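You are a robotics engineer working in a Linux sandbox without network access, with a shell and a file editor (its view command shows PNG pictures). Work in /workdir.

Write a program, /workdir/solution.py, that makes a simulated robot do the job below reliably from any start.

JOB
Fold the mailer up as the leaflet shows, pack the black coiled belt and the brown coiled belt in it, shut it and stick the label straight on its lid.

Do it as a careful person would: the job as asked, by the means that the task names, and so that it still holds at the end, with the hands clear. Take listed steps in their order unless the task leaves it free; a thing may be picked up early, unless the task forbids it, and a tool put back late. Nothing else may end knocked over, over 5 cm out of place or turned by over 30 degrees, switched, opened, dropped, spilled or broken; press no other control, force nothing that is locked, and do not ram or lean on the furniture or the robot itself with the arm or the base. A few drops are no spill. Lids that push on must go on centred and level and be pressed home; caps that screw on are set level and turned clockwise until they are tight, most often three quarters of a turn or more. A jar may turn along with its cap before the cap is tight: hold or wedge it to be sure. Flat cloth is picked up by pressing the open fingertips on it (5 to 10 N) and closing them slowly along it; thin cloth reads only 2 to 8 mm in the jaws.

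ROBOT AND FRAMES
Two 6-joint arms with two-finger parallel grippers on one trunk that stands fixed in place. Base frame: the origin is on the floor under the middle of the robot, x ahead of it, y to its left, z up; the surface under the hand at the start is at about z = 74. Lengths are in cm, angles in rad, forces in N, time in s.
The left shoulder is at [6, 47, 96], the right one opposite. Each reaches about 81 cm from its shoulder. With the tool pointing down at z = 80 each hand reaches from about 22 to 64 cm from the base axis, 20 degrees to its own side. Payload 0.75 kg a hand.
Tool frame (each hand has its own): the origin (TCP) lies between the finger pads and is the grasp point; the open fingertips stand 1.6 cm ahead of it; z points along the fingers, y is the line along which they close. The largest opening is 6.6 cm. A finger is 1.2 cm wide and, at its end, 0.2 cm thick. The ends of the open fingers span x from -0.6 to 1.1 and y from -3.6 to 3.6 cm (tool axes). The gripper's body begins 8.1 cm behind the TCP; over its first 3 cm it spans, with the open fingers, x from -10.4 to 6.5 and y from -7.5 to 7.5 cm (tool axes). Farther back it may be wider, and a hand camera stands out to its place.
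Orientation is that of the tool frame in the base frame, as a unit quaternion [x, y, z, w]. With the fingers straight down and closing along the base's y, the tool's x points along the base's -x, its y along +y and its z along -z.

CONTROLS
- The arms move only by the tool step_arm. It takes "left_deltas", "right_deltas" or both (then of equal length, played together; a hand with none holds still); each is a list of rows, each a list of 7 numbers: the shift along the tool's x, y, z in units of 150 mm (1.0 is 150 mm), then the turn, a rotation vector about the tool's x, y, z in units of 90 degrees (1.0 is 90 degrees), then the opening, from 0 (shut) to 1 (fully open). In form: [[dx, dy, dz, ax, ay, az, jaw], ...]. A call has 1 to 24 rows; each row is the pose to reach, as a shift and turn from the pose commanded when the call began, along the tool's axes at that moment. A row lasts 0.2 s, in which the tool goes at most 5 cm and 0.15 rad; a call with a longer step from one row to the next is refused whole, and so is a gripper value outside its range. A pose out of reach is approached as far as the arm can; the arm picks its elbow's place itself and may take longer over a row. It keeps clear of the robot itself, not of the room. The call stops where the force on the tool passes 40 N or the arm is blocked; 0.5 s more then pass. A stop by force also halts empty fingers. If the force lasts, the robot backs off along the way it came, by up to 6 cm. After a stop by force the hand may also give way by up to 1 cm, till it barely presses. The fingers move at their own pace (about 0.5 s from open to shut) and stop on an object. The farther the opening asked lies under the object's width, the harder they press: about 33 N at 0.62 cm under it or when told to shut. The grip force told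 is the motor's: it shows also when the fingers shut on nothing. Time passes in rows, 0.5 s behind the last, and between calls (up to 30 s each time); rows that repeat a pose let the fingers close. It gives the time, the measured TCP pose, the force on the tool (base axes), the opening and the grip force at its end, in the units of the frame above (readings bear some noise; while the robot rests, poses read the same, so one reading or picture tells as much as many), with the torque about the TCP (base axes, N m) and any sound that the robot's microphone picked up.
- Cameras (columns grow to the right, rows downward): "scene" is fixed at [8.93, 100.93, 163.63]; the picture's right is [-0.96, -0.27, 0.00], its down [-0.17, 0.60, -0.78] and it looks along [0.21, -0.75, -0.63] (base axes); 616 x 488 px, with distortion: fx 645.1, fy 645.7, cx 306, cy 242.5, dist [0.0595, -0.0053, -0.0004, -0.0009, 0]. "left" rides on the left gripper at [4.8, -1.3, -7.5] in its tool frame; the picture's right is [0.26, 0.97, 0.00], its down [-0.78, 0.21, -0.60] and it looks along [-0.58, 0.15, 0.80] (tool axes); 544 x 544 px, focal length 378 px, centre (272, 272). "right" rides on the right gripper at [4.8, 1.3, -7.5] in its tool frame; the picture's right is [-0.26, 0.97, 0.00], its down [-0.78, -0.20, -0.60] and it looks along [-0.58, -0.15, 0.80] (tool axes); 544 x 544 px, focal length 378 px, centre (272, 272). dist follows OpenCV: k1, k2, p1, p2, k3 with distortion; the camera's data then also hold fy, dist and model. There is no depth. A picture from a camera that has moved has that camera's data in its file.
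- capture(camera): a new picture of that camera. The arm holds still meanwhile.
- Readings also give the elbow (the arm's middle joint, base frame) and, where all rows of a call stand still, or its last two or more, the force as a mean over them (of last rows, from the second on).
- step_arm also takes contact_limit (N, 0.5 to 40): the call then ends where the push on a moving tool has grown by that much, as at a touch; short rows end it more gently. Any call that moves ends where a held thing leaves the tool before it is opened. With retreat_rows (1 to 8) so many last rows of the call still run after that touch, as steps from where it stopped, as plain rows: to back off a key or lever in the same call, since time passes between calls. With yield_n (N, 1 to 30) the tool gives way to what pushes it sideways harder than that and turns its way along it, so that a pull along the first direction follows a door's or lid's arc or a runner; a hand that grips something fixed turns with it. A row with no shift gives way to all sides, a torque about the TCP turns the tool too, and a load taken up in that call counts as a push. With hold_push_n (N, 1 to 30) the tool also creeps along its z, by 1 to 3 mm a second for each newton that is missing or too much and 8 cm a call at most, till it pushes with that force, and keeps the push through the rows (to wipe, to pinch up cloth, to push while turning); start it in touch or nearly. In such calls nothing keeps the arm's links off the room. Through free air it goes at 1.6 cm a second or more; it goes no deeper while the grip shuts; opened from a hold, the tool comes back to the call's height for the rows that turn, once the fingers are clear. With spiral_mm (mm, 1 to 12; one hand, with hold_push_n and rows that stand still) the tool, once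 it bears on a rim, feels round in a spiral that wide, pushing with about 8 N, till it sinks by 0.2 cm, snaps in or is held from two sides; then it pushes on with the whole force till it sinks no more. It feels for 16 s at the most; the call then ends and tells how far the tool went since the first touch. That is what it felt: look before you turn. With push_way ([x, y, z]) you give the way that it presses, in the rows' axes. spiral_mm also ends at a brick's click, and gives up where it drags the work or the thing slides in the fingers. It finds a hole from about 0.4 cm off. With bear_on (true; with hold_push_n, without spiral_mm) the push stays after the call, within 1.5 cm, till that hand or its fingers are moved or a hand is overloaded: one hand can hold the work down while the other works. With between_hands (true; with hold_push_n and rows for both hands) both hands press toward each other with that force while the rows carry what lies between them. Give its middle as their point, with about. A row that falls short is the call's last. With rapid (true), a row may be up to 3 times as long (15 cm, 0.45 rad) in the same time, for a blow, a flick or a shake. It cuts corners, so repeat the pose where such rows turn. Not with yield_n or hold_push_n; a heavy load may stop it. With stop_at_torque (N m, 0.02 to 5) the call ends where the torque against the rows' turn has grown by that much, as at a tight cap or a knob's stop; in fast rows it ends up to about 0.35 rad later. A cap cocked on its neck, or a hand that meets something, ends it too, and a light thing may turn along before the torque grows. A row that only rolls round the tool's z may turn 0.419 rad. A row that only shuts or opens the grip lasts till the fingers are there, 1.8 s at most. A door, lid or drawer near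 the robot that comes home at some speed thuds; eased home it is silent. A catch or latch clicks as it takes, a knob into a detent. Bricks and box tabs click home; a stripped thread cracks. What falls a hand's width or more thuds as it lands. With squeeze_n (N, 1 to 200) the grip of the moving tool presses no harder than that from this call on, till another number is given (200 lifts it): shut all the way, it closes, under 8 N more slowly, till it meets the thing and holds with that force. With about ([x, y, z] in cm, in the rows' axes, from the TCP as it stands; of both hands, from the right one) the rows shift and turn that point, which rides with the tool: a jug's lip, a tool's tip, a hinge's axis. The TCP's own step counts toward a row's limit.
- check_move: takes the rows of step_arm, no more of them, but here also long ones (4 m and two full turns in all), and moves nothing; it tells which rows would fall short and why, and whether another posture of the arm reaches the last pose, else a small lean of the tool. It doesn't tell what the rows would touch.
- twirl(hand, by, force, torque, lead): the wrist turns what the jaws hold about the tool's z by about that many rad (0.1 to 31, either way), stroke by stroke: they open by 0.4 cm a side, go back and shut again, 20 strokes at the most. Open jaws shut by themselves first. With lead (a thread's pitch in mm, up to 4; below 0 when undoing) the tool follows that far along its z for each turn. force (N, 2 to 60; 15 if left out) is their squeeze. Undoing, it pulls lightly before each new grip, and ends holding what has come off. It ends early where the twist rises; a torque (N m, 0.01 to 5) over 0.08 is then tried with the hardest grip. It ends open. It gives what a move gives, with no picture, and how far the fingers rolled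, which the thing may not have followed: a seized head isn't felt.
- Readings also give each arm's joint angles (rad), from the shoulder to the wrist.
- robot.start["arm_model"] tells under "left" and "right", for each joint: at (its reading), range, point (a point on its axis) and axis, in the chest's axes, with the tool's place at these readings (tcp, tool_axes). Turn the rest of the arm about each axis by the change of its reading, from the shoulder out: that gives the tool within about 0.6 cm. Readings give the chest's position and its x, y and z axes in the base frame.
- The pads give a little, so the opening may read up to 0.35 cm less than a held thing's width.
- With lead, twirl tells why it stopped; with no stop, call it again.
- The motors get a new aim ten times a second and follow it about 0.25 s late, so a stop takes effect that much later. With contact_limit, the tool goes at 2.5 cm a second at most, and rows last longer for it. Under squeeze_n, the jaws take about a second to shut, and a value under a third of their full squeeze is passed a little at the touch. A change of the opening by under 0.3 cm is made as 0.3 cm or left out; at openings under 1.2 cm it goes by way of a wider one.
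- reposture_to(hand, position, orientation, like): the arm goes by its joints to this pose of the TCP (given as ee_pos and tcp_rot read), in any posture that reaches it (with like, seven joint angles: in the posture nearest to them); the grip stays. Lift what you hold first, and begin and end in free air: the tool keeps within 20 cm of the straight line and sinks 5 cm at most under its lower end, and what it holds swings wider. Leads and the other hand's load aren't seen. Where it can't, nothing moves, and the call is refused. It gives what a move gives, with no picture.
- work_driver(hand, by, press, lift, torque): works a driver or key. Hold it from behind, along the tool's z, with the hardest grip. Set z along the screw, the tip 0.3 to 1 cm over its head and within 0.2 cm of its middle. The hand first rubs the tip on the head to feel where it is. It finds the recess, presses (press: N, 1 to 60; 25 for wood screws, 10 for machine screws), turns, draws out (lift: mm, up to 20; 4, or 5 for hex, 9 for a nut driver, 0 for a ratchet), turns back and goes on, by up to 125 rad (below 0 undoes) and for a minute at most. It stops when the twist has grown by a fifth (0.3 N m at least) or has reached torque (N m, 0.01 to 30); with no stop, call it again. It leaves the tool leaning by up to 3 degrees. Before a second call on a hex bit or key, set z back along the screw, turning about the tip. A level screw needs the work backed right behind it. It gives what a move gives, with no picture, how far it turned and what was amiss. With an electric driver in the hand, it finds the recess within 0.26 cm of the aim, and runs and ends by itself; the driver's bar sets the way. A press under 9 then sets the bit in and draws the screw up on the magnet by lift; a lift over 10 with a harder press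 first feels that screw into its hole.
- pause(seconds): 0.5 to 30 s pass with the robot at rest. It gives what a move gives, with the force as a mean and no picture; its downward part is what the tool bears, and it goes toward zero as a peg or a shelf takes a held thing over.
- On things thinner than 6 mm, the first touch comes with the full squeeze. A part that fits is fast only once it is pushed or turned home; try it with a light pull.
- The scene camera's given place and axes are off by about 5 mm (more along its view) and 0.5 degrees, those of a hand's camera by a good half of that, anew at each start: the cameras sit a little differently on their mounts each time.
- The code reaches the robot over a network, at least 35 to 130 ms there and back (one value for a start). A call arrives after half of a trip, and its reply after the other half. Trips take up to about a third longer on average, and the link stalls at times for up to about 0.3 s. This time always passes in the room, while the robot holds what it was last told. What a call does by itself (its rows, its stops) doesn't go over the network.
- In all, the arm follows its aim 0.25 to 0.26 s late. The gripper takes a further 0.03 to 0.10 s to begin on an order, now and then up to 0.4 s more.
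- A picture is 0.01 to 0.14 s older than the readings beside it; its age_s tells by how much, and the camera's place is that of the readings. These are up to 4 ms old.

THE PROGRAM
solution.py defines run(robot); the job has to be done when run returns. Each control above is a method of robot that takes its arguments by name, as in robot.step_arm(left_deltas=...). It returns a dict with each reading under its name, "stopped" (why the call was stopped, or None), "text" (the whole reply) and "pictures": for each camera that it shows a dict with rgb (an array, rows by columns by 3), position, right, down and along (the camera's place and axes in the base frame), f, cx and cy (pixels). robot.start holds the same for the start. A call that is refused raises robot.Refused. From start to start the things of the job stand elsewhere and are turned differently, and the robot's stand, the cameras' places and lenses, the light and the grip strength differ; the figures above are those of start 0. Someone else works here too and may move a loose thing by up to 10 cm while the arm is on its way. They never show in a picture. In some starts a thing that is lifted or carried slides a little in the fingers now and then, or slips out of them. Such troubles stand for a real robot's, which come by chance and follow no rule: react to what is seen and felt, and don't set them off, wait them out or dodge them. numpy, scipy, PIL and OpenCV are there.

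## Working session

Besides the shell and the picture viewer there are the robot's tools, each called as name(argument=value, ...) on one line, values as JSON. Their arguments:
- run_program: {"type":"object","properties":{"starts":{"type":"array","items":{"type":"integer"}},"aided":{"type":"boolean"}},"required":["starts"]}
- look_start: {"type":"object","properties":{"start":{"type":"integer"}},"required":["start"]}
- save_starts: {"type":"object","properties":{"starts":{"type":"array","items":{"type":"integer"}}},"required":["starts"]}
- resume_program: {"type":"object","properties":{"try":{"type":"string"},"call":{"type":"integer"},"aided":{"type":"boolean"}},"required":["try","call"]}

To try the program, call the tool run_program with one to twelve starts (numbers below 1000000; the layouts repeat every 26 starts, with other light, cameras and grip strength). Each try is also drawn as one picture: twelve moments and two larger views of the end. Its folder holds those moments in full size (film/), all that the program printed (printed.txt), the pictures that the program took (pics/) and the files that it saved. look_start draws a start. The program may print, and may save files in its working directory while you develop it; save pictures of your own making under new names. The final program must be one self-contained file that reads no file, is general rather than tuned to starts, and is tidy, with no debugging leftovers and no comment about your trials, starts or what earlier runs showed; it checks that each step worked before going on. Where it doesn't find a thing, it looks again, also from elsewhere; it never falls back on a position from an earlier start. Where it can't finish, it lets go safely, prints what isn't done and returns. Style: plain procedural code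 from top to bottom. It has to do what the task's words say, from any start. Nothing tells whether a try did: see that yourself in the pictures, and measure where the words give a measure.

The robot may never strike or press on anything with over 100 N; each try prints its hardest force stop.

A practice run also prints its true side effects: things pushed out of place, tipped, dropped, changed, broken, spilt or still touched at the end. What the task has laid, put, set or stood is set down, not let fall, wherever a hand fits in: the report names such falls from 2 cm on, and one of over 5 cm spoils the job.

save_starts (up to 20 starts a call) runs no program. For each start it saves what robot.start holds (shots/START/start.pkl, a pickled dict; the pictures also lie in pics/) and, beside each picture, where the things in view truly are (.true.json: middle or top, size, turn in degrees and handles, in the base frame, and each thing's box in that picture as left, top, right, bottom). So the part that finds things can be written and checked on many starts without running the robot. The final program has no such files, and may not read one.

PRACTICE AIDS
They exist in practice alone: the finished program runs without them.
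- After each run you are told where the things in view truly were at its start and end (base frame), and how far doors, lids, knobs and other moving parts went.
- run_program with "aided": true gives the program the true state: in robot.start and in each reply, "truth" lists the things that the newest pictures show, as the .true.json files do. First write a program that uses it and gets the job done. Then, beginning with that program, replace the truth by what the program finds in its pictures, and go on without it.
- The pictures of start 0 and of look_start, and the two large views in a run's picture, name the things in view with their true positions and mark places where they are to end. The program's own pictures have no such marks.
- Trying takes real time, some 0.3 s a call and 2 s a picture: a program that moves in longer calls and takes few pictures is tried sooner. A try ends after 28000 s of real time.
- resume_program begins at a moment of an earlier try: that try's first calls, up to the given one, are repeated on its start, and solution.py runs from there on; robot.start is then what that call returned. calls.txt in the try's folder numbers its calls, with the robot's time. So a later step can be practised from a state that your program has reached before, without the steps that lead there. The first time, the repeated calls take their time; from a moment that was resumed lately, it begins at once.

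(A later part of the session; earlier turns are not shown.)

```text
truly, at the end (base frame, cm): mailer middle [34.6, -2.6, 74.1], turned -73.0 degrees; coiled belt middle [48.4, 22.2, 74.9], turned 87.0 degrees; mailer inside top [35.0, -2.4, 74.3], turned -73.0 degrees; coiled belt middle [68.5, 34.0, 74.9], turned 136.0 degrees; label middle [54.5, -35.3, 81.5], turned -95.0 degrees; mailer back wall middle [42.3, -0.2, 74.1], turned to -0.0 degrees (shut 90.0, open 0.0); mailer right outer wall middle [38.0, -13.9, 74.1], turned to -0.0 degrees (shut 90.0, open 0.0); mailer right back ear middle [45.3, -10.6, 74.1], turned to 0.0 degrees (shut 90.0, open 0.0); mailer front wall middle [26.8, -4.9, 74.1], turned to 0.0 degrees (shut 90.0, open 0.0); mailer right wall top middle [38.9, -17.0, 74.1], turned to -0.0 degrees (shut 90.0, open 0.0); mailer right front ear middle [30.0, -15.1, 74.1], turned to -0.0 degrees (shut 90.0, open 0.0); mailer lid middle [49.9, 2.1, 74.1], turned to -0.0 degrees (shut 90.0, open 0.0); mailer right lid wing middle [52.8, -7.4, 74.1], turned to 0.0 degrees (shut 90.0, open 0.0); mailer right inner wall middle [39.8, -20.1, 74.1], turned to -0.0 degrees (shut 90.0, open 0.0); mailer left back ear middle [39.1, 10.0, 74.1], turned to 0.0 degrees (shut 90.0, open 0.0); mailer left outer wall middle [31.2, 8.7, 74.1], turned to -0.0 degrees (shut 90.0, open 0.0)
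truly, parts that move: mailer right outer wall turns from 90 (shut) to 0 (open) degrees: -0 at the start, -0 to -0 on the way, -0 at the end; mailer right wall top turns from 90 (shut) to 0 (open) degrees: -0 at the start, -0 to -0 on the way, -0 at the end; mailer right back ear turns from 90 (shut) to 0 (open) degrees: 0 at the start, 0 to 0 on the way, 0 at the end; mailer right inner wall turns from 90 (shut) to 0 (open) degrees: -0 at the start, -0 to -0 on the way, -0 at the end; mailer left inner wall turns from 90 (shut) to 0 (open) degrees: -0 at the start, -0 to -0 on the way, -0 at the end; mailer right front ear turns from 90 (shut) to 0 (open) degrees: -0 at the start, -0 to -0 on the way, -0 at the end; mailer left back ear turns from 90 (shut) to 0 (open) degrees: 0 at the start, 0 to 0 on the way, 0 at the end; mailer left wall top turns from 90 (shut) to 0 (open) degrees: -0 at the start, -0 to -0 on the way, -0 at the end
Traceback (most recent call last):
  File "solution.py", line 709, in run
    ok=calibrate(); print(ok,(S['box']-t)*[1,1,57.3],(true_box()-t)*[1,1,57.3])
  File "solution.py", line 628, in calibrate
    views.append(look(h))
                 ~~~~^^^
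  File "solution.py", line 674, in look
    view = _look(name); reply = S['robot'].last
  File "solution.py", line 395, in look
    view = view_of(name, S['robot'].capture(camera=name)['pictures'][name])
                         ~~~~~~~~~~~~~~~~~~^^^^^^^^^^^^^
  File "solution.py", line 668, in capture
    def capture(s, **k): return s._note(s.r.capture(**k))
                                ~~~~~~~^^^^^^^^^^^^^^^^^^
  File "solution.py", line 666, in _note
    print('  **', tag(), 't=%.0f' % reply['time_s'], k[:32], ':', str(reply[k])[:70])
                                    ~~~~~^^^^^^^^^^
KeyError: 'time_s'

start 8: the program crashed; ended at 7 s after 3 calls; force stops 0; side effects: none; picture: runs/070_start8/film.png
truly, at the start (base frame, cm): mailer middle [30.3, -2.6, 74.1], turned -127.0 degrees; coiled belt middle [33.3, 37.0, 74.9], turned -68.0 degrees; mailer inside top [30.7, -2.8, 74.3], turned -127.0 degrees; coiled belt middle [54.1, 15.9, 74.9], turned 148.0 degrees; label middle [52.1, -27.5, 81.5], turned -100.0 degrees; mailer back wall middle [36.8, -7.4, 74.1], turned to -0.0 degrees (shut 90.0, open 0.0); mailer right back ear middle [30.3, -15.9, 74.1], turned to 0.0 degrees (shut 90.0, open 0.0); mailer lid middle [43.2, -12.2, 74.1], turned to -0.0 degrees (shut 90.0, open 0.0); mailer left front ear middle [30.4, 10.8, 74.1], turned to -0.0 degrees (shut 90.0, open 0.0); mailer right outer wall middle [23.3, -12.0, 74.1], turned to -0.0 degrees (shut 90.0, open 0.0); mailer right lid wing middle [37.3, -20.1, 74.1], turned to 0.0 degrees (shut 90.0, open 0.0); mailer left wall top middle [39.4, 9.5, 74.1], turned to -0.0 degrees (shut 90.0, open 0.0); mailer left outer wall middle [37.4, 6.9, 74.1], turned to -0.0 degrees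 (shut 90.0, open 0.0); mailer left inner wall middle [41.3, 12.0, 74.1], turned to -0.0 degrees (shut 90.0, open 0.0); mailer left back ear middle [43.2, 1.2, 74.1], turned to 0.0 degrees (shut 90.0, open 0.0); mailer right wall top middle [21.3, -14.6, 74.1], turned to -0.0 degrees (shut 90.0, open 0.0)
truly, at the end (base frame, cm): mailer middle [30.3, -2.6, 74.1], turned -127.0 degrees; mailer inside top [30.7, -2.8, 74.3], turned -127.0 degrees; coiled belt middle [54.1, 15.9, 74.9], turned 148.0 degrees; label middle [52.1, -27.5, 81.5], turned -100.0 degrees; mailer right back ear middle [30.3, -15.9, 74.1], turned to 0.0 degrees (shut 90.0, open 0.0); mailer back wall middle [36.8, -7.4, 74.1], turned to -0.0 degrees (shut 90.0, open 0.0); mailer right outer wall middle [23.3, -12.0, 74.1], turned to -0.0 degrees (shut 90.0, open 0.0); mailer right wall top middle [21.3, -14.6, 74.1], turned to -0.0 degrees (shut 90.0, open 0.0); mailer right lid wing middle [37.3, -20.1, 74.1], turned to 0.0 degrees (shut 90.0, open 0.0); mailer right front ear middle [17.5, -6.4, 74.1], turned to -0.0 degrees (shut 90.0, open 0.0); mailer lid middle [43.2, -12.2, 74.1], turned to -0.0 degrees (shut 90.0, open 0.0); mailer right inner wall middle [19.4, -17.2, 74.1], turned to -0.0 degrees (shut 90.0, open 0.0); mailer front wall middle [23.9, 2.3, 74.1], turned to 0.0 degrees (shut 90.0, open 0.0); mailer left back ear middle [43.2, 1.2, 74.1], turned to 0.0 degrees (shut 90.0, open 0.0); mailer left outer wall middle [37.4, 6.9, 74.1], turned to -0.0 degrees (shut 90.0, open 0.0); mailer left lid wing middle [49.1, -4.3, 74.1], turned to 0.0 degrees (shut 90.0, open 0.0)
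truly, parts that move: mailer back wall turns from 90 (shut) to 0 (open) degrees: -0 at the start, -0 to -0 on the way, -0 at the end; mailer right back ear turns from 90 (shut) to 0 (open) degrees: 0 at the start, 0 to 0 on the way, 0 at the end; mailer lid turns from 90 (shut) to 0 (open) degrees: -0 at the start, -0 to -0 on the way, -0 at the end; mailer left front ear turns from 90 (shut) to 0 (open) degrees: -0 at the start, -0 to -0 on the way, -0 at the end; mailer right outer wall turns from 90 (shut) to 0 (open) degrees: -0 at the start, -0 to -0 on the way, -0 at the end; mailer right lid wing turns from 90 (shut) to 0 (open) degrees: 0 at the start, 0 to 0 on the way, 0 at the end; mailer left wall top turns from 90 (shut) to 0 (open) degrees: -0 at the start, -0 to -0 on the way, -0 at the end; mailer left outer wall turns from 90 (shut) to 0 (open) degrees: -0 at the start, -0 to -0 on the way, -0 at the end
Traceback (most recent call last):
  File "solution.py", line 709, in run
    ok=calibrate(); print(ok,(S['box']-t)*[1,1,57.3],(true_box()-t)*[1,1,57.3])
  File "solution.py", line 628, in calibrate
    views.append(look(h))
                 ~~~~^^^
  File "solution.py", line 674, in look
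    view = _look(name); reply = S['robot'].last
  File "solution.py", line 395, in look
    view = view_of(name, S['robot'].capture(camera=name)['pictures'][name])
                         ~~~~~~~~~~~~~~~~~~^^^^^^^^^^^^^
  File "solution.py", line 668, in capture
    def capture(s, **k): return s._note(s.r.capture(**k))
                                ~~~~~~~^^^^^^^^^^^^^^^^^^
  File "solution.py", line 666, in _note
    print('  **', tag(), 't=%.0f' % reply['time_s'], k[:32], ':', str(reply[k])[:70])
                                    ~~~~~^^^^^^^^^^
KeyError: 'time_s'

start 12: the program crashed; ended at 8 s after 3 calls; force stops 0; side effects: none; picture: runs/070_start12/film.png
truly, at the start (base frame, cm): mailer middle [22.7, -0.1, 74.1], turned -86.0 degrees; coiled belt middle [29.0, 35.3, 74.9], turned -44.0 degrees; mailer inside top [23.1, 0.0, 74.3], turned -86.0 degrees; coiled belt middle [58.8, 30.0, 74.9], turned -67.0 degrees; label middle [45.4, -28.1, 81.5], turned -80.0 degrees; mailer right back ear middle [31.3, -10.3, 74.1], turned to 0.0 degrees (shut 90.0, open 0.0); mailer back wall middle [30.8, 0.4, 74.1], turned to -0.0 degrees (shut 90.0, open 0.0); mailer right outer wall middle [23.5, -11.9, 74.1], turned to -0.0 degrees (shut 90.0, open 0.0); mailer right wall top middle [23.7, -15.1, 74.1], turned to -0.0 degrees (shut 90.0, open 0.0); mailer right lid wing middle [39.4, -8.9, 74.1], turned to 0.0 degrees (shut 90.0, open 0.0); mailer lid middle [38.8, 0.9, 74.1], turned to -0.0 degrees (shut 90.0, open 0.0); mailer left back ear middle [30.0, 11.1, 74.1], turned to 0.0 degrees (shut 90.0, open 0.0); mailer right inner wall middle [23.9, -18.3, 74.1], turned to -0.0 degrees (shut 90.0, open 0.0); mailer left wall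 top middle [21.8, 15.0, 74.1], turned to -0.0 degrees (shut 90.0, open 0.0); mailer left inner wall middle [21.6, 18.2, 74.1], turned to -0.0 degrees (shut 90.0, open 0.0); mailer left lid wing middle [38.2, 10.7, 74.1], turned to 0.0 degrees (shut 90.0, open 0.0)
truly, at the end (base frame, cm): mailer middle [22.7, -0.1, 74.1], turned -86.0 degrees; coiled belt middle [29.0, 35.3, 74.9], turned -44.0 degrees; mailer inside top [23.1, 0.0, 74.3], turned -86.0 degrees; coiled belt middle [58.8, 30.0, 74.9], turned -67.0 degrees; label middle [45.4, -28.1, 81.5], turned -80.0 degrees; mailer back wall middle [30.8, 0.4, 74.1], turned to -0.0 degrees (shut 90.0, open 0.0); mailer lid middle [38.8, 0.9, 74.1], turned to -0.0 degrees (shut 90.0, open 0.0); mailer left back ear middle [30.0, 11.1, 74.1], turned to 0.0 degrees (shut 90.0, open 0.0); mailer left lid wing middle [38.2, 10.7, 74.1], turned to 0.0 degrees (shut 90.0, open 0.0); mailer left outer wall middle [22.0, 11.7, 74.1], turned to -0.0 degrees (shut 90.0, open 0.0); mailer right back ear middle [31.3, -10.3, 74.1], turned to 0.0 degrees (shut 90.0, open 0.0); mailer right lid wing middle [39.4, -8.9, 74.1], turned to 0.0 degrees (shut 90.0, open 0.0); mailer tuck flap middle [46.3, 1.4, 74.1], turned to -0.0 degrees (shut 90.0, open 0.0); mailer left wall top middle [21.8, 15.0, 74.1], turned to -0.0 degrees (shut 90.0, open 0.0); mailer right outer wall middle [23.5, -11.9, 74.1], turned to -0.0 degrees (shut 90.0, open 0.0); mailer front wall middle [14.7, -0.6, 74.1], turned to -0.0 degrees (shut 90.0, open 0.0)
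truly, parts that move: mailer right back ear turns from 90 (shut) to 0 (open) degrees: 0 at the start, 0 to 0 on the way, 0 at the end; mailer back wall turns from 90 (shut) to 0 (open) degrees: -0 at the start, -0 to -0 on the way, -0 at the end; mailer right outer wall turns from 90 (shut) to 0 (open) degrees: -0 at the start, -0 to -0 on the way, -0 at the end; mailer right wall top turns from 90 (shut) to 0 (open) degrees: -0 at the start, -0 to -0 on the way, -0 at the end; mailer right lid wing turns from 90 (shut) to 0 (open) degrees: 0 at the start, 0 to 0 on the way, 0 at the end; mailer lid turns from 90 (shut) to 0 (open) degrees: -0 at the start, -0 to -0 on the way, -0 at the end; mailer left back ear turns from 90 (shut) to 0 (open) degrees: 0 at the start, 0 to 0 on the way, 0 at the end; mailer right inner wall turns from 90 (shut) to 0 (open) degrees: -0 at the start, -0 to -0 on the way, -0 at the end
Traceback (most recent call last):
  File "solution.py", line 709, in run
    ok=calibrate(); print(ok,(S['box']-t)*[1,1,57.3],(true_box()-t)*[1,1,57.3])
  File "solution.py", line 628, in calibrate
    views.append(look(h))
                 ~~~~^^^
  File "solution.py", line 674, in look
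    view = _look(name); reply = S['robot'].last
  File "solution.py", line 395, in look
    view = view_of(name, S['robot'].capture(camera=name)['pictures'][name])
                         ~~~~~~~~~~~~~~~~~~^^^^^^^^^^^^^
  File "solution.py", line 668, in capture
    def capture(s, **k): return s._note(s.r.capture(**k))
                                ~~~~~~~^^^^^^^^^^^^^^^^^^
  File "solution.py", line 666, in _note
    print('  **', tag(), 't=%.0f' % reply['time_s'], k[:32], ':', str(reply[k])[:70])
                                    ~~~~~^^^^^^^^^^
KeyError: 'time_s'

start 14: the program crashed; ended at 8 s after 3 calls; force stops 0; side effects: none; picture: runs/070_start14/film.png
truly, at the start (base frame, cm): mailer middle [32.5, 7.8, 74.1], turned -115.0 degrees; coiled belt middle [52.5, 46.4, 74.9], turned 90.0 degrees; mailer inside top [32.8, 7.6, 74.3], turned -115.0 degrees; coiled belt middle [53.4, 19.2, 74.9], turned 160.0 degrees; label middle [51.5, -16.2, 81.5], turned -68.0 degrees; mailer left wall top middle [38.8, 21.5, 74.1], turned to -0.0 degrees (shut 90.0, open 0.0); mailer left front ear middle [29.7, 20.8, 74.1], turned to -0.0 degrees (shut 90.0, open 0.0); mailer left outer wall middle [37.4, 18.5, 74.1], turned to -0.0 degrees (shut 90.0, open 0.0); mailer left inner wall middle [40.1, 24.4, 74.1], turned to -0.0 degrees (shut 90.0, open 0.0); mailer right outer wall middle [27.5, -3.0, 74.1], turned to -0.0 degrees (shut 90.0, open 0.0); mailer right wall top middle [26.2, -6.0, 74.1], turned to -0.0 degrees (shut 90.0, open 0.0); mailer left back ear middle [44.2, 14.2, 74.1], turned to 0.0 degrees (shut 90.0, open 0.0); mailer right back ear middle [35.2, -5.3, 74.1], turned to 0.0 degrees (shut 90.0, open 0.0); mailer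 right inner wall middle [24.8, -8.9, 74.1], turned to -0.0 degrees (shut 90.0, open 0.0); mailer right front ear middle [20.7, 1.3, 74.1], turned to -0.0 degrees (shut 90.0, open 0.0); mailer front wall middle [25.1, 11.1, 74.1], turned to 0.0 degrees (shut 90.0, open 0.0)
truly, at the end (base frame, cm): mailer middle [32.5, 7.8, 74.1], turned -115.0 degrees; coiled belt middle [52.5, 46.4, 74.9], turned 90.0 degrees; mailer inside top [32.8, 7.6, 74.3], turned -115.0 degrees; coiled belt middle [53.4, 19.2, 74.9], turned 160.0 degrees; label middle [51.5, -16.2, 81.5], turned -68.0 degrees; mailer left front ear middle [29.7, 20.8, 74.1], turned to -0.0 degrees (shut 90.0, open 0.0); mailer left outer wall middle [37.4, 18.5, 74.1], turned to -0.0 degrees (shut 90.0, open 0.0); mailer front wall middle [25.1, 11.1, 74.1], turned to 0.0 degrees (shut 90.0, open 0.0); mailer left wall top middle [38.8, 21.5, 74.1], turned to -0.0 degrees (shut 90.0, open 0.0); mailer left inner wall middle [40.1, 24.4, 74.1], turned to -0.0 degrees (shut 90.0, open 0.0); mailer left back ear middle [44.2, 14.2, 74.1], turned to 0.0 degrees (shut 90.0, open 0.0); mailer back wall middle [39.8, 4.4, 74.1], turned to -0.0 degrees (shut 90.0, open 0.0); mailer right front ear middle [20.7, 1.3, 74.1], turned to -0.0 degrees (shut 90.0, open 0.0); mailer right outer wall middle [27.5, -3.0, 74.1], turned to -0.0 degrees (shut 90.0, open 0.0); mailer left lid wing middle [51.2, 10.0, 74.1], turned to 0.0 degrees (shut 90.0, open 0.0); mailer right back ear middle [35.2, -5.3, 74.1], turned to 0.0 degrees (shut 90.0, open 0.0)
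truly, parts that move: mailer left wall top turns from 90 (shut) to 0 (open) degrees: -0 at the start, -0 to -0 on the way, -0 at the end; mailer left front ear turns from 90 (shut) to 0 (open) degrees: -0 at the start, -0 to -0 on the way, -0 at the end; mailer left outer wall turns from 90 (shut) to 0 (open) degrees: -0 at the start, -0 to -0 on the way, -0 at the end; mailer left inner wall turns from 90 (shut) to 0 (open) degrees: -0 at the start, -0 to -0 on the way, -0 at the end; mailer right outer wall turns from 90 (shut) to 0 (open) degrees: -0 at the start, -0 to -0 on the way, -0 at the end; mailer right wall top turns from 90 (shut) to 0 (open) degrees: -0 at the start, -0 to -0 on the way, -0 at the end; mailer left back ear turns from 90 (shut) to 0 (open) degrees: 0 at the start, 0 to 0 on the way, 0 at the end; mailer right back ear turns from 90 (shut) to 0 (open) degrees: 0 at the start, 0 to 0 on the way, 0 at the end
Traceback (most recent call last):
  File "solution.py", line 709, in run
    ok=calibrate(); print(ok,(S['box']-t)*[1,1,57.3],(true_box()-t)*[1,1,57.3])
  File "solution.py", line 628, in calibrate
    views.append(look(h))
                 ~~~~^^^
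  File "solution.py", line 674, in look
    view = _look(name); reply = S['robot'].last
  File "solution.py", line 395, in look
    view = view_of(name, S['robot'].capture(camera=name)['pictures'][name])
                         ~~~~~~~~~~~~~~~~~~^^^^^^^^^^^^^
  File "solution.py", line 668, in capture
    def capture(s, **k): return s._note(s.r.capture(**k))
                                ~~~~~~~^^^^^^^^^^^^^^^^^^
  File "solution.py", line 666, in _note
    print('  **', tag(), 't=%.0f' % reply['time_s'], k[:32], ':', str(reply[k])[:70])
                                    ~~~~~^^^^^^^^^^
KeyError: 'time_s'

start 21: the program crashed; ended at 8 s after 3 calls; force stops 0; side effects: none; picture: runs/070_start21/film.png
truly, at the start (base frame, cm): mailer middle [25.0, 6.3, 74.1], turned -115.0 degrees; coiled belt middle [30.2, 31.7, 74.9], turned -88.0 degrees; mailer inside top [25.3, 6.1, 74.3], turned -115.0 degrees; coiled belt middle [48.4, 23.9, 74.9], turned -45.0 degrees; label middle [40.9, -19.2, 81.5], turned -113.0 degrees; coiled belt middle [38.4, 40.8, 74.9], turned -130.0 degrees; mailer left inner wall middle [32.6, 22.9, 74.1], turned to -0.0 degrees (shut 90.0, open 0.0); mailer left wall top middle [31.3, 20.0, 74.1], turned to -0.0 degrees (shut 90.0, open 0.0); mailer left outer wall middle [29.9, 17.0, 74.1], turned to -0.0 degrees (shut 90.0, open 0.0); mailer left front ear middle [22.2, 19.3, 74.1], turned to -0.0 degrees (shut 90.0, open 0.0); mailer back wall middle [32.3, 2.9, 74.1], turned to -0.0 degrees (shut 90.0, open 0.0); mailer right back ear middle [27.7, -6.8, 74.1], turned to 0.0 degrees (shut 90.0, open 0.0); mailer left back ear middle [36.7, 12.7, 74.1], turned to 0.0 degrees (shut 90.0, open 0.0); mailer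 right outer wall middle [20.0, -4.5, 74.1], turned to -0.0 degrees (shut 90.0, open 0.0); mailer right lid wing middle [35.4, -9.4, 74.1], turned to 0.0 degrees (shut 90.0, open 0.0); mailer lid middle [39.5, -0.5, 74.1], turned to -0.0 degrees (shut 90.0, open 0.0)
truly, at the end (base frame, cm): mailer middle [25.0, 6.3, 74.1], turned -115.0 degrees; mailer inside top [25.3, 6.1, 74.3], turned -115.0 degrees; coiled belt middle [48.4, 23.9, 74.9], turned -45.0 degrees; label middle [40.9, -19.2, 81.5], turned -113.0 degrees; mailer right lid wing middle [35.4, -9.4, 74.1], turned to 0.0 degrees (shut 90.0, open 0.0); mailer right back ear middle [27.7, -6.8, 74.1], turned to 0.0 degrees (shut 90.0, open 0.0); mailer lid middle [39.5, -0.5, 74.1], turned to -0.0 degrees (shut 90.0, open 0.0); label feeder middle [44.9, -20.8, 77.7], turned -113.0 degrees; mailer back wall middle [32.3, 2.9, 74.1], turned to -0.0 degrees (shut 90.0, open 0.0); mailer tuck flap middle [46.4, -3.6, 74.1], turned to -0.0 degrees (shut 90.0, open 0.0); mailer right outer wall middle [20.0, -4.5, 74.1], turned to -0.0 degrees (shut 90.0, open 0.0); mailer right inner wall middle [17.3, -10.4, 74.1], turned to -0.0 degrees (shut 90.0, open 0.0); mailer left lid wing middle [43.7, 8.5, 74.1], turned to 0.0 degrees (shut 90.0, open 0.0); mailer left back ear middle [36.7, 12.7, 74.1], turned to 0.0 degrees (shut 90.0, open 0.0); mailer front wall middle [17.6, 9.6, 74.1], turned to 0.0 degrees (shut 90.0, open 0.0); mailer left outer wall middle [29.9, 17.0, 74.1], turned to -0.0 degrees (shut 90.0, open 0.0)
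truly, parts that move: mailer left inner wall turns from 90 (shut) to 0 (open) degrees: -0 at the start, -0 to -0 on the way, -0 at the end; mailer left wall top turns from 90 (shut) to 0 (open) degrees: -0 at the start, -0 to -0 on the way, -0 at the end; mailer left outer wall turns from 90 (shut) to 0 (open) degrees: -0 at the start, -0 to -0 on the way, -0 at the end; mailer left front ear turns from 90 (shut) to 0 (open) degrees: -0 at the start, -0 to -0 on the way, -0 at the end; mailer back wall turns from 90 (shut) to 0 (open) degrees: -0 at the start, -0 to -0 on the way, -0 at the end; mailer right back ear turns from 90 (shut) to 0 (open) degrees: 0 at the start, 0 to 0 on the way, 0 at the end; mailer left back ear turns from 90 (shut) to 0 (open) degrees: 0 at the start, 0 to 0 on the way, 0 at the end; mailer right outer wall turns from 90 (shut) to 0 (open) degrees: -0 at the start, -0 to -0 on the way, -0 at the end
Traceback (most recent call last):
  File "solution.py", line 709, in run
    ok=calibrate(); print(ok,(S['box']-t)*[1,1,57.3],(true_box()-t)*[1,1,57.3])
  File "solution.py", line 628, in calibrate
    views.append(look(h))
                 ~~~~^^^
  File "solution.py", line 674, in look
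    view = _look(name); reply = S['robot'].last
  File "solution.py", line 395, in look
    view = view_of(name, S['robot'].capture(camera=name)['pictures'][name])
                         ~~~~~~~~~~~~~~~~~~^^^^^^^^^^^^^
  File "solution.py", line 668, in capture
    def capture(s, **k): return s._note(s.r.capture(**k))
                                ~~~~~~~^^^^^^^^^^^^^^^^^^
  File "solution.py", line 666, in _note
    print('  **', tag(), 't=%.0f' % reply['time_s'], k[:32], ':', str(reply[k])[:70])
                                    ~~~~~^^^^^^^^^^
KeyError: 'time_s'

start 22: the program crashed; ended at 8 s after 3 calls; force stops 0; side effects: none; picture: runs/070_start22/film.png
truly, at the start (base frame, cm): mailer middle [35.8, 5.5, 74.1], turned -59.0 degrees; coiled belt middle [27.1, 32.4, 74.9], turned -81.0 degrees; mailer inside top [36.2, 5.7, 74.3], turned -59.0 degrees; coiled belt middle [55.5, 34.0, 74.9], turned 162.0 degrees; label middle [29.9, -32.8, 81.5], turned -90.0 degrees; mailer front wall middle [28.9, 1.2, 74.1], turned to 0.0 degrees (shut 90.0, open 0.0); mailer right front ear middle [34.6, -7.9, 74.1], turned to -0.0 degrees (shut 90.0, open 0.0); mailer right outer wall middle [42.0, -4.6, 74.1], turned to -0.0 degrees (shut 90.0, open 0.0); mailer left front ear middle [23.4, 10.5, 74.1], turned to -0.0 degrees (shut 90.0, open 0.0); mailer right wall top middle [43.7, -7.4, 74.1], turned to -0.0 degrees (shut 90.0, open 0.0); mailer right inner wall middle [45.4, -10.1, 74.1], turned to -0.0 degrees (shut 90.0, open 0.0); mailer left outer wall middle [29.7, 15.5, 74.1], turned to -0.0 degrees (shut 90.0, open 0.0); mailer back wall middle [42.7, 9.7, 74.1], turned to -0.0 degrees (shut 90.0, open 0.0); mailer right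 back ear middle [48.2, 0.4, 74.1], turned to 0.0 degrees (shut 90.0, open 0.0); mailer left wall top middle [28.0, 18.3, 74.1], turned to -0.0 degrees (shut 90.0, open 0.0); mailer left back ear middle [37.0, 18.8, 74.1], turned to 0.0 degrees (shut 90.0, open 0.0)
truly, at the end (base frame, cm): mailer middle [35.8, 5.5, 74.1], turned -59.0 degrees; coiled belt middle [27.1, 32.4, 74.9], turned -81.0 degrees; mailer inside top [36.2, 5.7, 74.3], turned -59.0 degrees; coiled belt middle [55.5, 34.0, 74.9], turned 162.0 degrees; label middle [29.9, -32.8, 81.5], turned -90.0 degrees; mailer right outer wall middle [42.0, -4.6, 74.1], turned to -0.0 degrees (shut 90.0, open 0.0); mailer right wall top middle [43.7, -7.4, 74.1], turned to -0.0 degrees (shut 90.0, open 0.0); mailer right front ear middle [34.6, -7.9, 74.1], turned to -0.0 degrees (shut 90.0, open 0.0); mailer right back ear middle [48.2, 0.4, 74.1], turned to 0.0 degrees (shut 90.0, open 0.0); mailer front wall middle [28.9, 1.2, 74.1], turned to 0.0 degrees (shut 90.0, open 0.0); mailer back wall middle [42.7, 9.7, 74.1], turned to -0.0 degrees (shut 90.0, open 0.0); mailer right inner wall middle [45.4, -10.1, 74.1], turned to -0.0 degrees (shut 90.0, open 0.0); mailer right lid wing middle [54.7, 5.4, 74.1], turned to 0.0 degrees (shut 90.0, open 0.0); mailer lid middle [49.5, 13.8, 74.1], turned to -0.0 degrees (shut 90.0, open 0.0); mailer left outer wall middle [29.7, 15.5, 74.1], turned to -0.0 degrees (shut 90.0, open 0.0); mailer left front ear middle [23.4, 10.5, 74.1], turned to -0.0 degrees (shut 90.0, open 0.0)
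truly, parts that move: mailer front wall turns from 90 (shut) to 0 (open) degrees: 0 at the start, 0 to 0 on the way, 0 at the end; mailer right front ear turns from 90 (shut) to 0 (open) degrees: -0 at the start, -0 to -0 on the way, -0 at the end; mailer right outer wall turns from 90 (shut) to 0 (open) degrees: -0 at the start, -0 to -0 on the way, -0 at the end; mailer left front ear turns from 90 (shut) to 0 (open) degrees: -0 at the start, -0 to -0 on the way, -0 at the end; mailer right wall top turns from 90 (shut) to 0 (open) degrees: -0 at the start, -0 to -0 on the way, -0 at the end; mailer right inner wall turns from 90 (shut) to 0 (open) degrees: -0 at the start, -0 to -0 on the way, -0 at the end; mailer left outer wall turns from 90 (shut) to 0 (open) degrees: -0 at the start, -0 to -0 on the way, -0 at the end; mailer back wall turns from 90 (shut) to 0 (open) degrees: -0 at the start, -0 to -0 on the way, -0 at the end
Traceback (most recent call last):
  File "solution.py", line 709, in run
    ok=calibrate(); print(ok,(S['box']-t)*[1,1,57.3],(true_box()-t)*[1,1,57.3])
  File "solution.py", line 628, in calibrate
    views.append(look(h))
                 ~~~~^^^
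  File "solution.py", line 674, in look
    view = _look(name); reply = S['robot'].last
  File "solution.py", line 395, in look
    view = view_of(name, S['robot'].capture(camera=name)['pictures'][name])
                         ~~~~~~~~~~~~~~~~~~^^^^^^^^^^^^^
  File "solution.py", line 668, in capture
    def capture(s, **k): return s._note(s.r.capture(**k))
                                ~~~~~~~^^^^^^^^^^^^^^^^^^
  File "solution.py", line 666, in _note
    print('  **', tag(), 't=%.0f' % reply['time_s'], k[:32], ':', str(reply[k])[:70])
                                    ~~~~~^^^^^^^^^^
KeyError: 'time_s'

start 25: the program crashed; ended at 7 s after 3 calls; force stops 0; side effects: none; picture: runs/070_start25/film.png
truly, at the start (base frame, cm): mailer middle [37.7, -1.6, 74.1], turned -147.0 degrees; coiled belt middle [59.2, 15.9, 74.9], turned 114.0 degrees; mailer inside top [37.9, -1.9, 74.3], turned -147.0 degrees; coiled belt middle [63.2, -20.6, 74.9], turned 4.0 degrees; label middle [34.5, -32.3, 81.5], turned -134.0 degrees; label feeder middle [37.6, -35.3, 77.7], turned -134.0 degrees; mailer front wall middle [33.3, 5.2, 74.1], turned to 0.0 degrees (shut 90.0, open 0.0); mailer left front ear middle [42.4, 10.9, 74.1], turned to -0.0 degrees (shut 90.0, open 0.0); mailer tuck flap middle [50.5, -21.4, 74.1], turned to -0.0 degrees (shut 90.0, open 0.0); mailer right lid wing middle [38.1, -20.4, 74.1], turned to 0.0 degrees (shut 90.0, open 0.0); mailer left outer wall middle [47.6, 4.8, 74.1], turned to -0.0 degrees (shut 90.0, open 0.0); mailer right front ear middle [24.4, -0.7, 74.1], turned to -0.0 degrees (shut 90.0, open 0.0); mailer lid middle [46.4, -15.1, 74.1], turned to -0.0 degrees (shut 90.0, open 0.0); mailer left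 wall top middle [50.4, 6.6, 74.1], turned to -0.0 degrees (shut 90.0, open 0.0); mailer right outer wall middle [27.8, -8.0, 74.1], turned to -0.0 degrees (shut 90.0, open 0.0); mailer back wall middle [42.1, -8.4, 74.1], turned to -0.0 degrees (shut 90.0, open 0.0)
truly, at the end (base frame, cm): mailer middle [37.7, -1.6, 74.1], turned -147.0 degrees; coiled belt middle [59.2, 15.9, 74.9], turned 114.0 degrees; mailer inside top [37.9, -1.9, 74.3], turned -147.0 degrees; coiled belt middle [63.2, -20.6, 74.9], turned 4.0 degrees; label middle [34.5, -32.3, 81.5], turned -134.0 degrees; mailer back wall middle [42.1, -8.4, 74.1], turned to -0.0 degrees (shut 90.0, open 0.0); mailer right back ear middle [33.0, -14.1, 74.1], turned to 0.0 degrees (shut 90.0, open 0.0); mailer lid middle [46.4, -15.1, 74.1], turned to -0.0 degrees (shut 90.0, open 0.0); mailer right outer wall middle [27.8, -8.0, 74.1], turned to -0.0 degrees (shut 90.0, open 0.0); mailer left back ear middle [51.0, -2.4, 74.1], turned to 0.0 degrees (shut 90.0, open 0.0); mailer front wall middle [33.3, 5.2, 74.1], turned to 0.0 degrees (shut 90.0, open 0.0); mailer right lid wing middle [38.1, -20.4, 74.1], turned to 0.0 degrees (shut 90.0, open 0.0); mailer right wall top middle [25.0, -9.8, 74.1], turned to -0.0 degrees (shut 90.0, open 0.0); mailer left outer wall middle [47.6, 4.8, 74.1], turned to -0.0 degrees (shut 90.0, open 0.0); mailer right front ear middle [24.4, -0.7, 74.1], turned to -0.0 degrees (shut 90.0, open 0.0); mailer left lid wing middle [54.7, -9.7, 74.1], turned to 0.0 degrees (shut 90.0, open 0.0)
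truly, parts that move: mailer front wall turns from 90 (shut) to 0 (open) degrees: 0 at the start, 0 to 0 on the way, 0 at the end; mailer left front ear turns from 90 (shut) to 0 (open) degrees: -0 at the start, -0 to -0 on the way, -0 at the end; mailer tuck flap turns from 90 (shut) to 0 (open) degrees: -0 at the start, -0 to -0 on the way, -0 at the end; mailer right lid wing turns from 90 (shut) to 0 (open) degrees: 0 at the start, 0 to 0 on the way, 0 at the end; mailer left outer wall turns from 90 (shut) to 0 (open) degrees: -0 at the start, -0 to -0 on the way, -0 at the end; mailer right front ear turns from 90 (shut) to 0 (open) degrees: -0 at the start, -0 to -0 on the way, -0 at the end; mailer lid turns from 90 (shut) to 0 (open) degrees: -0 at the start, -0 to -0 on the way, -0 at the end; mailer left wall top turns from 90 (shut) to 0 (open) degrees: -0 at the start, -0 to -0 on the way, -0 at the end
Traceback (most recent call last):
  File "solution.py", line 709, in run
    ok=calibrate(); print(ok,(S['box']-t)*[1,1,57.3],(true_box()-t)*[1,1,57.3])
  File "solution.py", line 628, in calibrate
    views.append(look(h))
                 ~~~~^^^
  File "solution.py", line 674, in look
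    view = _look(name); reply = S['robot'].last
  File "solution.py", line 395, in look
    view = view_of(name, S['robot'].capture(camera=name)['pictures'][name])
                         ~~~~~~~~~~~~~~~~~~^^^^^^^^^^^^^
  File "solution.py", line 668, in capture
    def capture(s, **k): return s._note(s.r.capture(**k))
                                ~~~~~~~^^^^^^^^^^^^^^^^^^
  File "solution.py", line 666, in _note
    print('  **', tag(), 't=%.0f' % reply['time_s'], k[:32], ':', str(reply[k])[:70])
                                    ~~~~~^^^^^^^^^^
KeyError: 'time_s'

start 6: the program crashed; ended at 6 s after 3 calls; force stops 0; side effects: none; picture: runs/070_start6/film.png
truly, at the start (base frame, cm): mailer middle [38.4, -1.3, 74.1], turned -83.0 degrees; coiled belt middle [36.1, 33.1, 74.9], turned -99.0 degrees; mailer inside top [38.8, -1.2, 74.3], turned -83.0 degrees; coiled belt middle [50.4, 21.1, 74.9], turned -51.0 degrees; label middle [61.4, -34.3, 81.5], turned -121.0 degrees; mailer right front ear middle [31.8, -12.8, 74.1], turned to -0.0 degrees (shut 90.0, open 0.0); mailer right outer wall middle [39.8, -13.0, 74.1], turned to -0.0 degrees (shut 90.0, open 0.0); mailer right wall top middle [40.2, -16.3, 74.1], turned to -0.0 degrees (shut 90.0, open 0.0); mailer right inner wall middle [40.5, -19.4, 74.1], turned to -0.0 degrees (shut 90.0, open 0.0); mailer front wall middle [30.4, -2.2, 74.1], turned to 0.0 degrees (shut 90.0, open 0.0); mailer right back ear middle [47.6, -11.0, 74.1], turned to 0.0 degrees (shut 90.0, open 0.0); mailer left wall top middle [36.7, 13.7, 74.1], turned to -0.0 degrees (shut 90.0, open 0.0); mailer back wall middle [46.5, -0.3, 74.1], turned to -0.0 degrees (shut 90.0, open 0.0); mailer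 left inner wall middle [36.4, 16.9, 74.1], turned to -0.0 degrees (shut 90.0, open 0.0); mailer left outer wall middle [37.1, 10.5, 74.1], turned to -0.0 degrees (shut 90.0, open 0.0); mailer left front ear middle [29.3, 8.5, 74.1], turned to -0.0 degrees (shut 90.0, open 0.0)
truly, at the end (base frame, cm): mailer middle [38.4, -1.3, 74.1], turned -83.0 degrees; coiled belt middle [36.1, 33.1, 74.9], turned -99.0 degrees; mailer inside top [38.8, -1.2, 74.3], turned -83.0 degrees; coiled belt middle [50.4, 21.1, 74.9], turned -51.0 degrees; label middle [61.4, -34.3, 81.5], turned -121.0 degrees; mailer front wall middle [30.4, -2.2, 74.1], turned to 0.0 degrees (shut 90.0, open 0.0); mailer left front ear middle [29.3, 8.5, 74.1], turned to -0.0 degrees (shut 90.0, open 0.0); mailer left outer wall middle [37.1, 10.5, 74.1], turned to -0.0 degrees (shut 90.0, open 0.0); mailer left wall top middle [36.7, 13.7, 74.1], turned to -0.0 degrees (shut 90.0, open 0.0); mailer back wall middle [46.5, -0.3, 74.1], turned to -0.0 degrees (shut 90.0, open 0.0); mailer left back ear middle [45.1, 10.3, 74.1], turned to 0.0 degrees (shut 90.0, open 0.0); mailer left inner wall middle [36.4, 16.9, 74.1], turned to -0.0 degrees (shut 90.0, open 0.0); mailer right front ear middle [31.8, -12.8, 74.1], turned to -0.0 degrees (shut 90.0, open 0.0); mailer right outer wall middle [39.8, -13.0, 74.1], turned to -0.0 degrees (shut 90.0, open 0.0); mailer right back ear middle [47.6, -11.0, 74.1], turned to 0.0 degrees (shut 90.0, open 0.0); mailer right wall top middle [40.2, -16.3, 74.1], turned to -0.0 degrees (shut 90.0, open 0.0)
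truly, parts that move: mailer right front ear turns from 90 (shut) to 0 (open) degrees: -0 at the start, -0 to -0 on the way, -0 at the end; mailer right outer wall turns from 90 (shut) to 0 (open) degrees: -0 at the start, -0 to -0 on the way, -0 at the end; mailer right wall top turns from 90 (shut) to 0 (open) degrees: -0 at the start, -0 to -0 on the way, -0 at the end; mailer right inner wall turns from 90 (shut) to 0 (open) degrees: -0 at the start, -0 to -0 on the way, -0 at the end; mailer front wall turns from 90 (shut) to 0 (open) degrees: 0 at the start, 0 to 0 on the way, 0 at the end; mailer right back ear turns from 90 (shut) to 0 (open) degrees: 0 at the start, 0 to 0 on the way, 0 at the end; mailer left wall top turns from 90 (shut) to 0 (open) degrees: -0 at the start, -0 to -0 on the way, -0 at the end; mailer back wall turns from 90 (shut) to 0 (open) degrees: -0 at the start, -0 to -0 on the way, -0 at the end
Traceback (most recent call last):
  File "solution.py", line 709, in run
    ok=calibrate(); print(ok,(S['box']-t)*[1,1,57.3],(true_box()-t)*[1,1,57.3])
  File "solution.py", line 628, in calibrate
    views.append(look(h))
                 ~~~~^^^
  File "solution.py", line 674, in look
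    view = _look(name); reply = S['robot'].last
  File "solution.py", line 395, in look
    view = view_of(name, S['robot'].capture(camera=name)['pictures'][name])
                         ~~~~~~~~~~~~~~~~~~^^^^^^^^^^^^^
  File "solution.py", line 668, in capture
    def capture(s, **k): return s._note(s.r.capture(**k))
                                ~~~~~~~^^^^^^^^^^^^^^^^^^
  File "solution.py", line 666, in _note
    print('  **', tag(), 't=%.0f' % reply['time_s'], k[:32], ':', str(reply[k])[:70])
                                    ~~~~~^^^^^^^^^^
KeyError: 'time_s'
```

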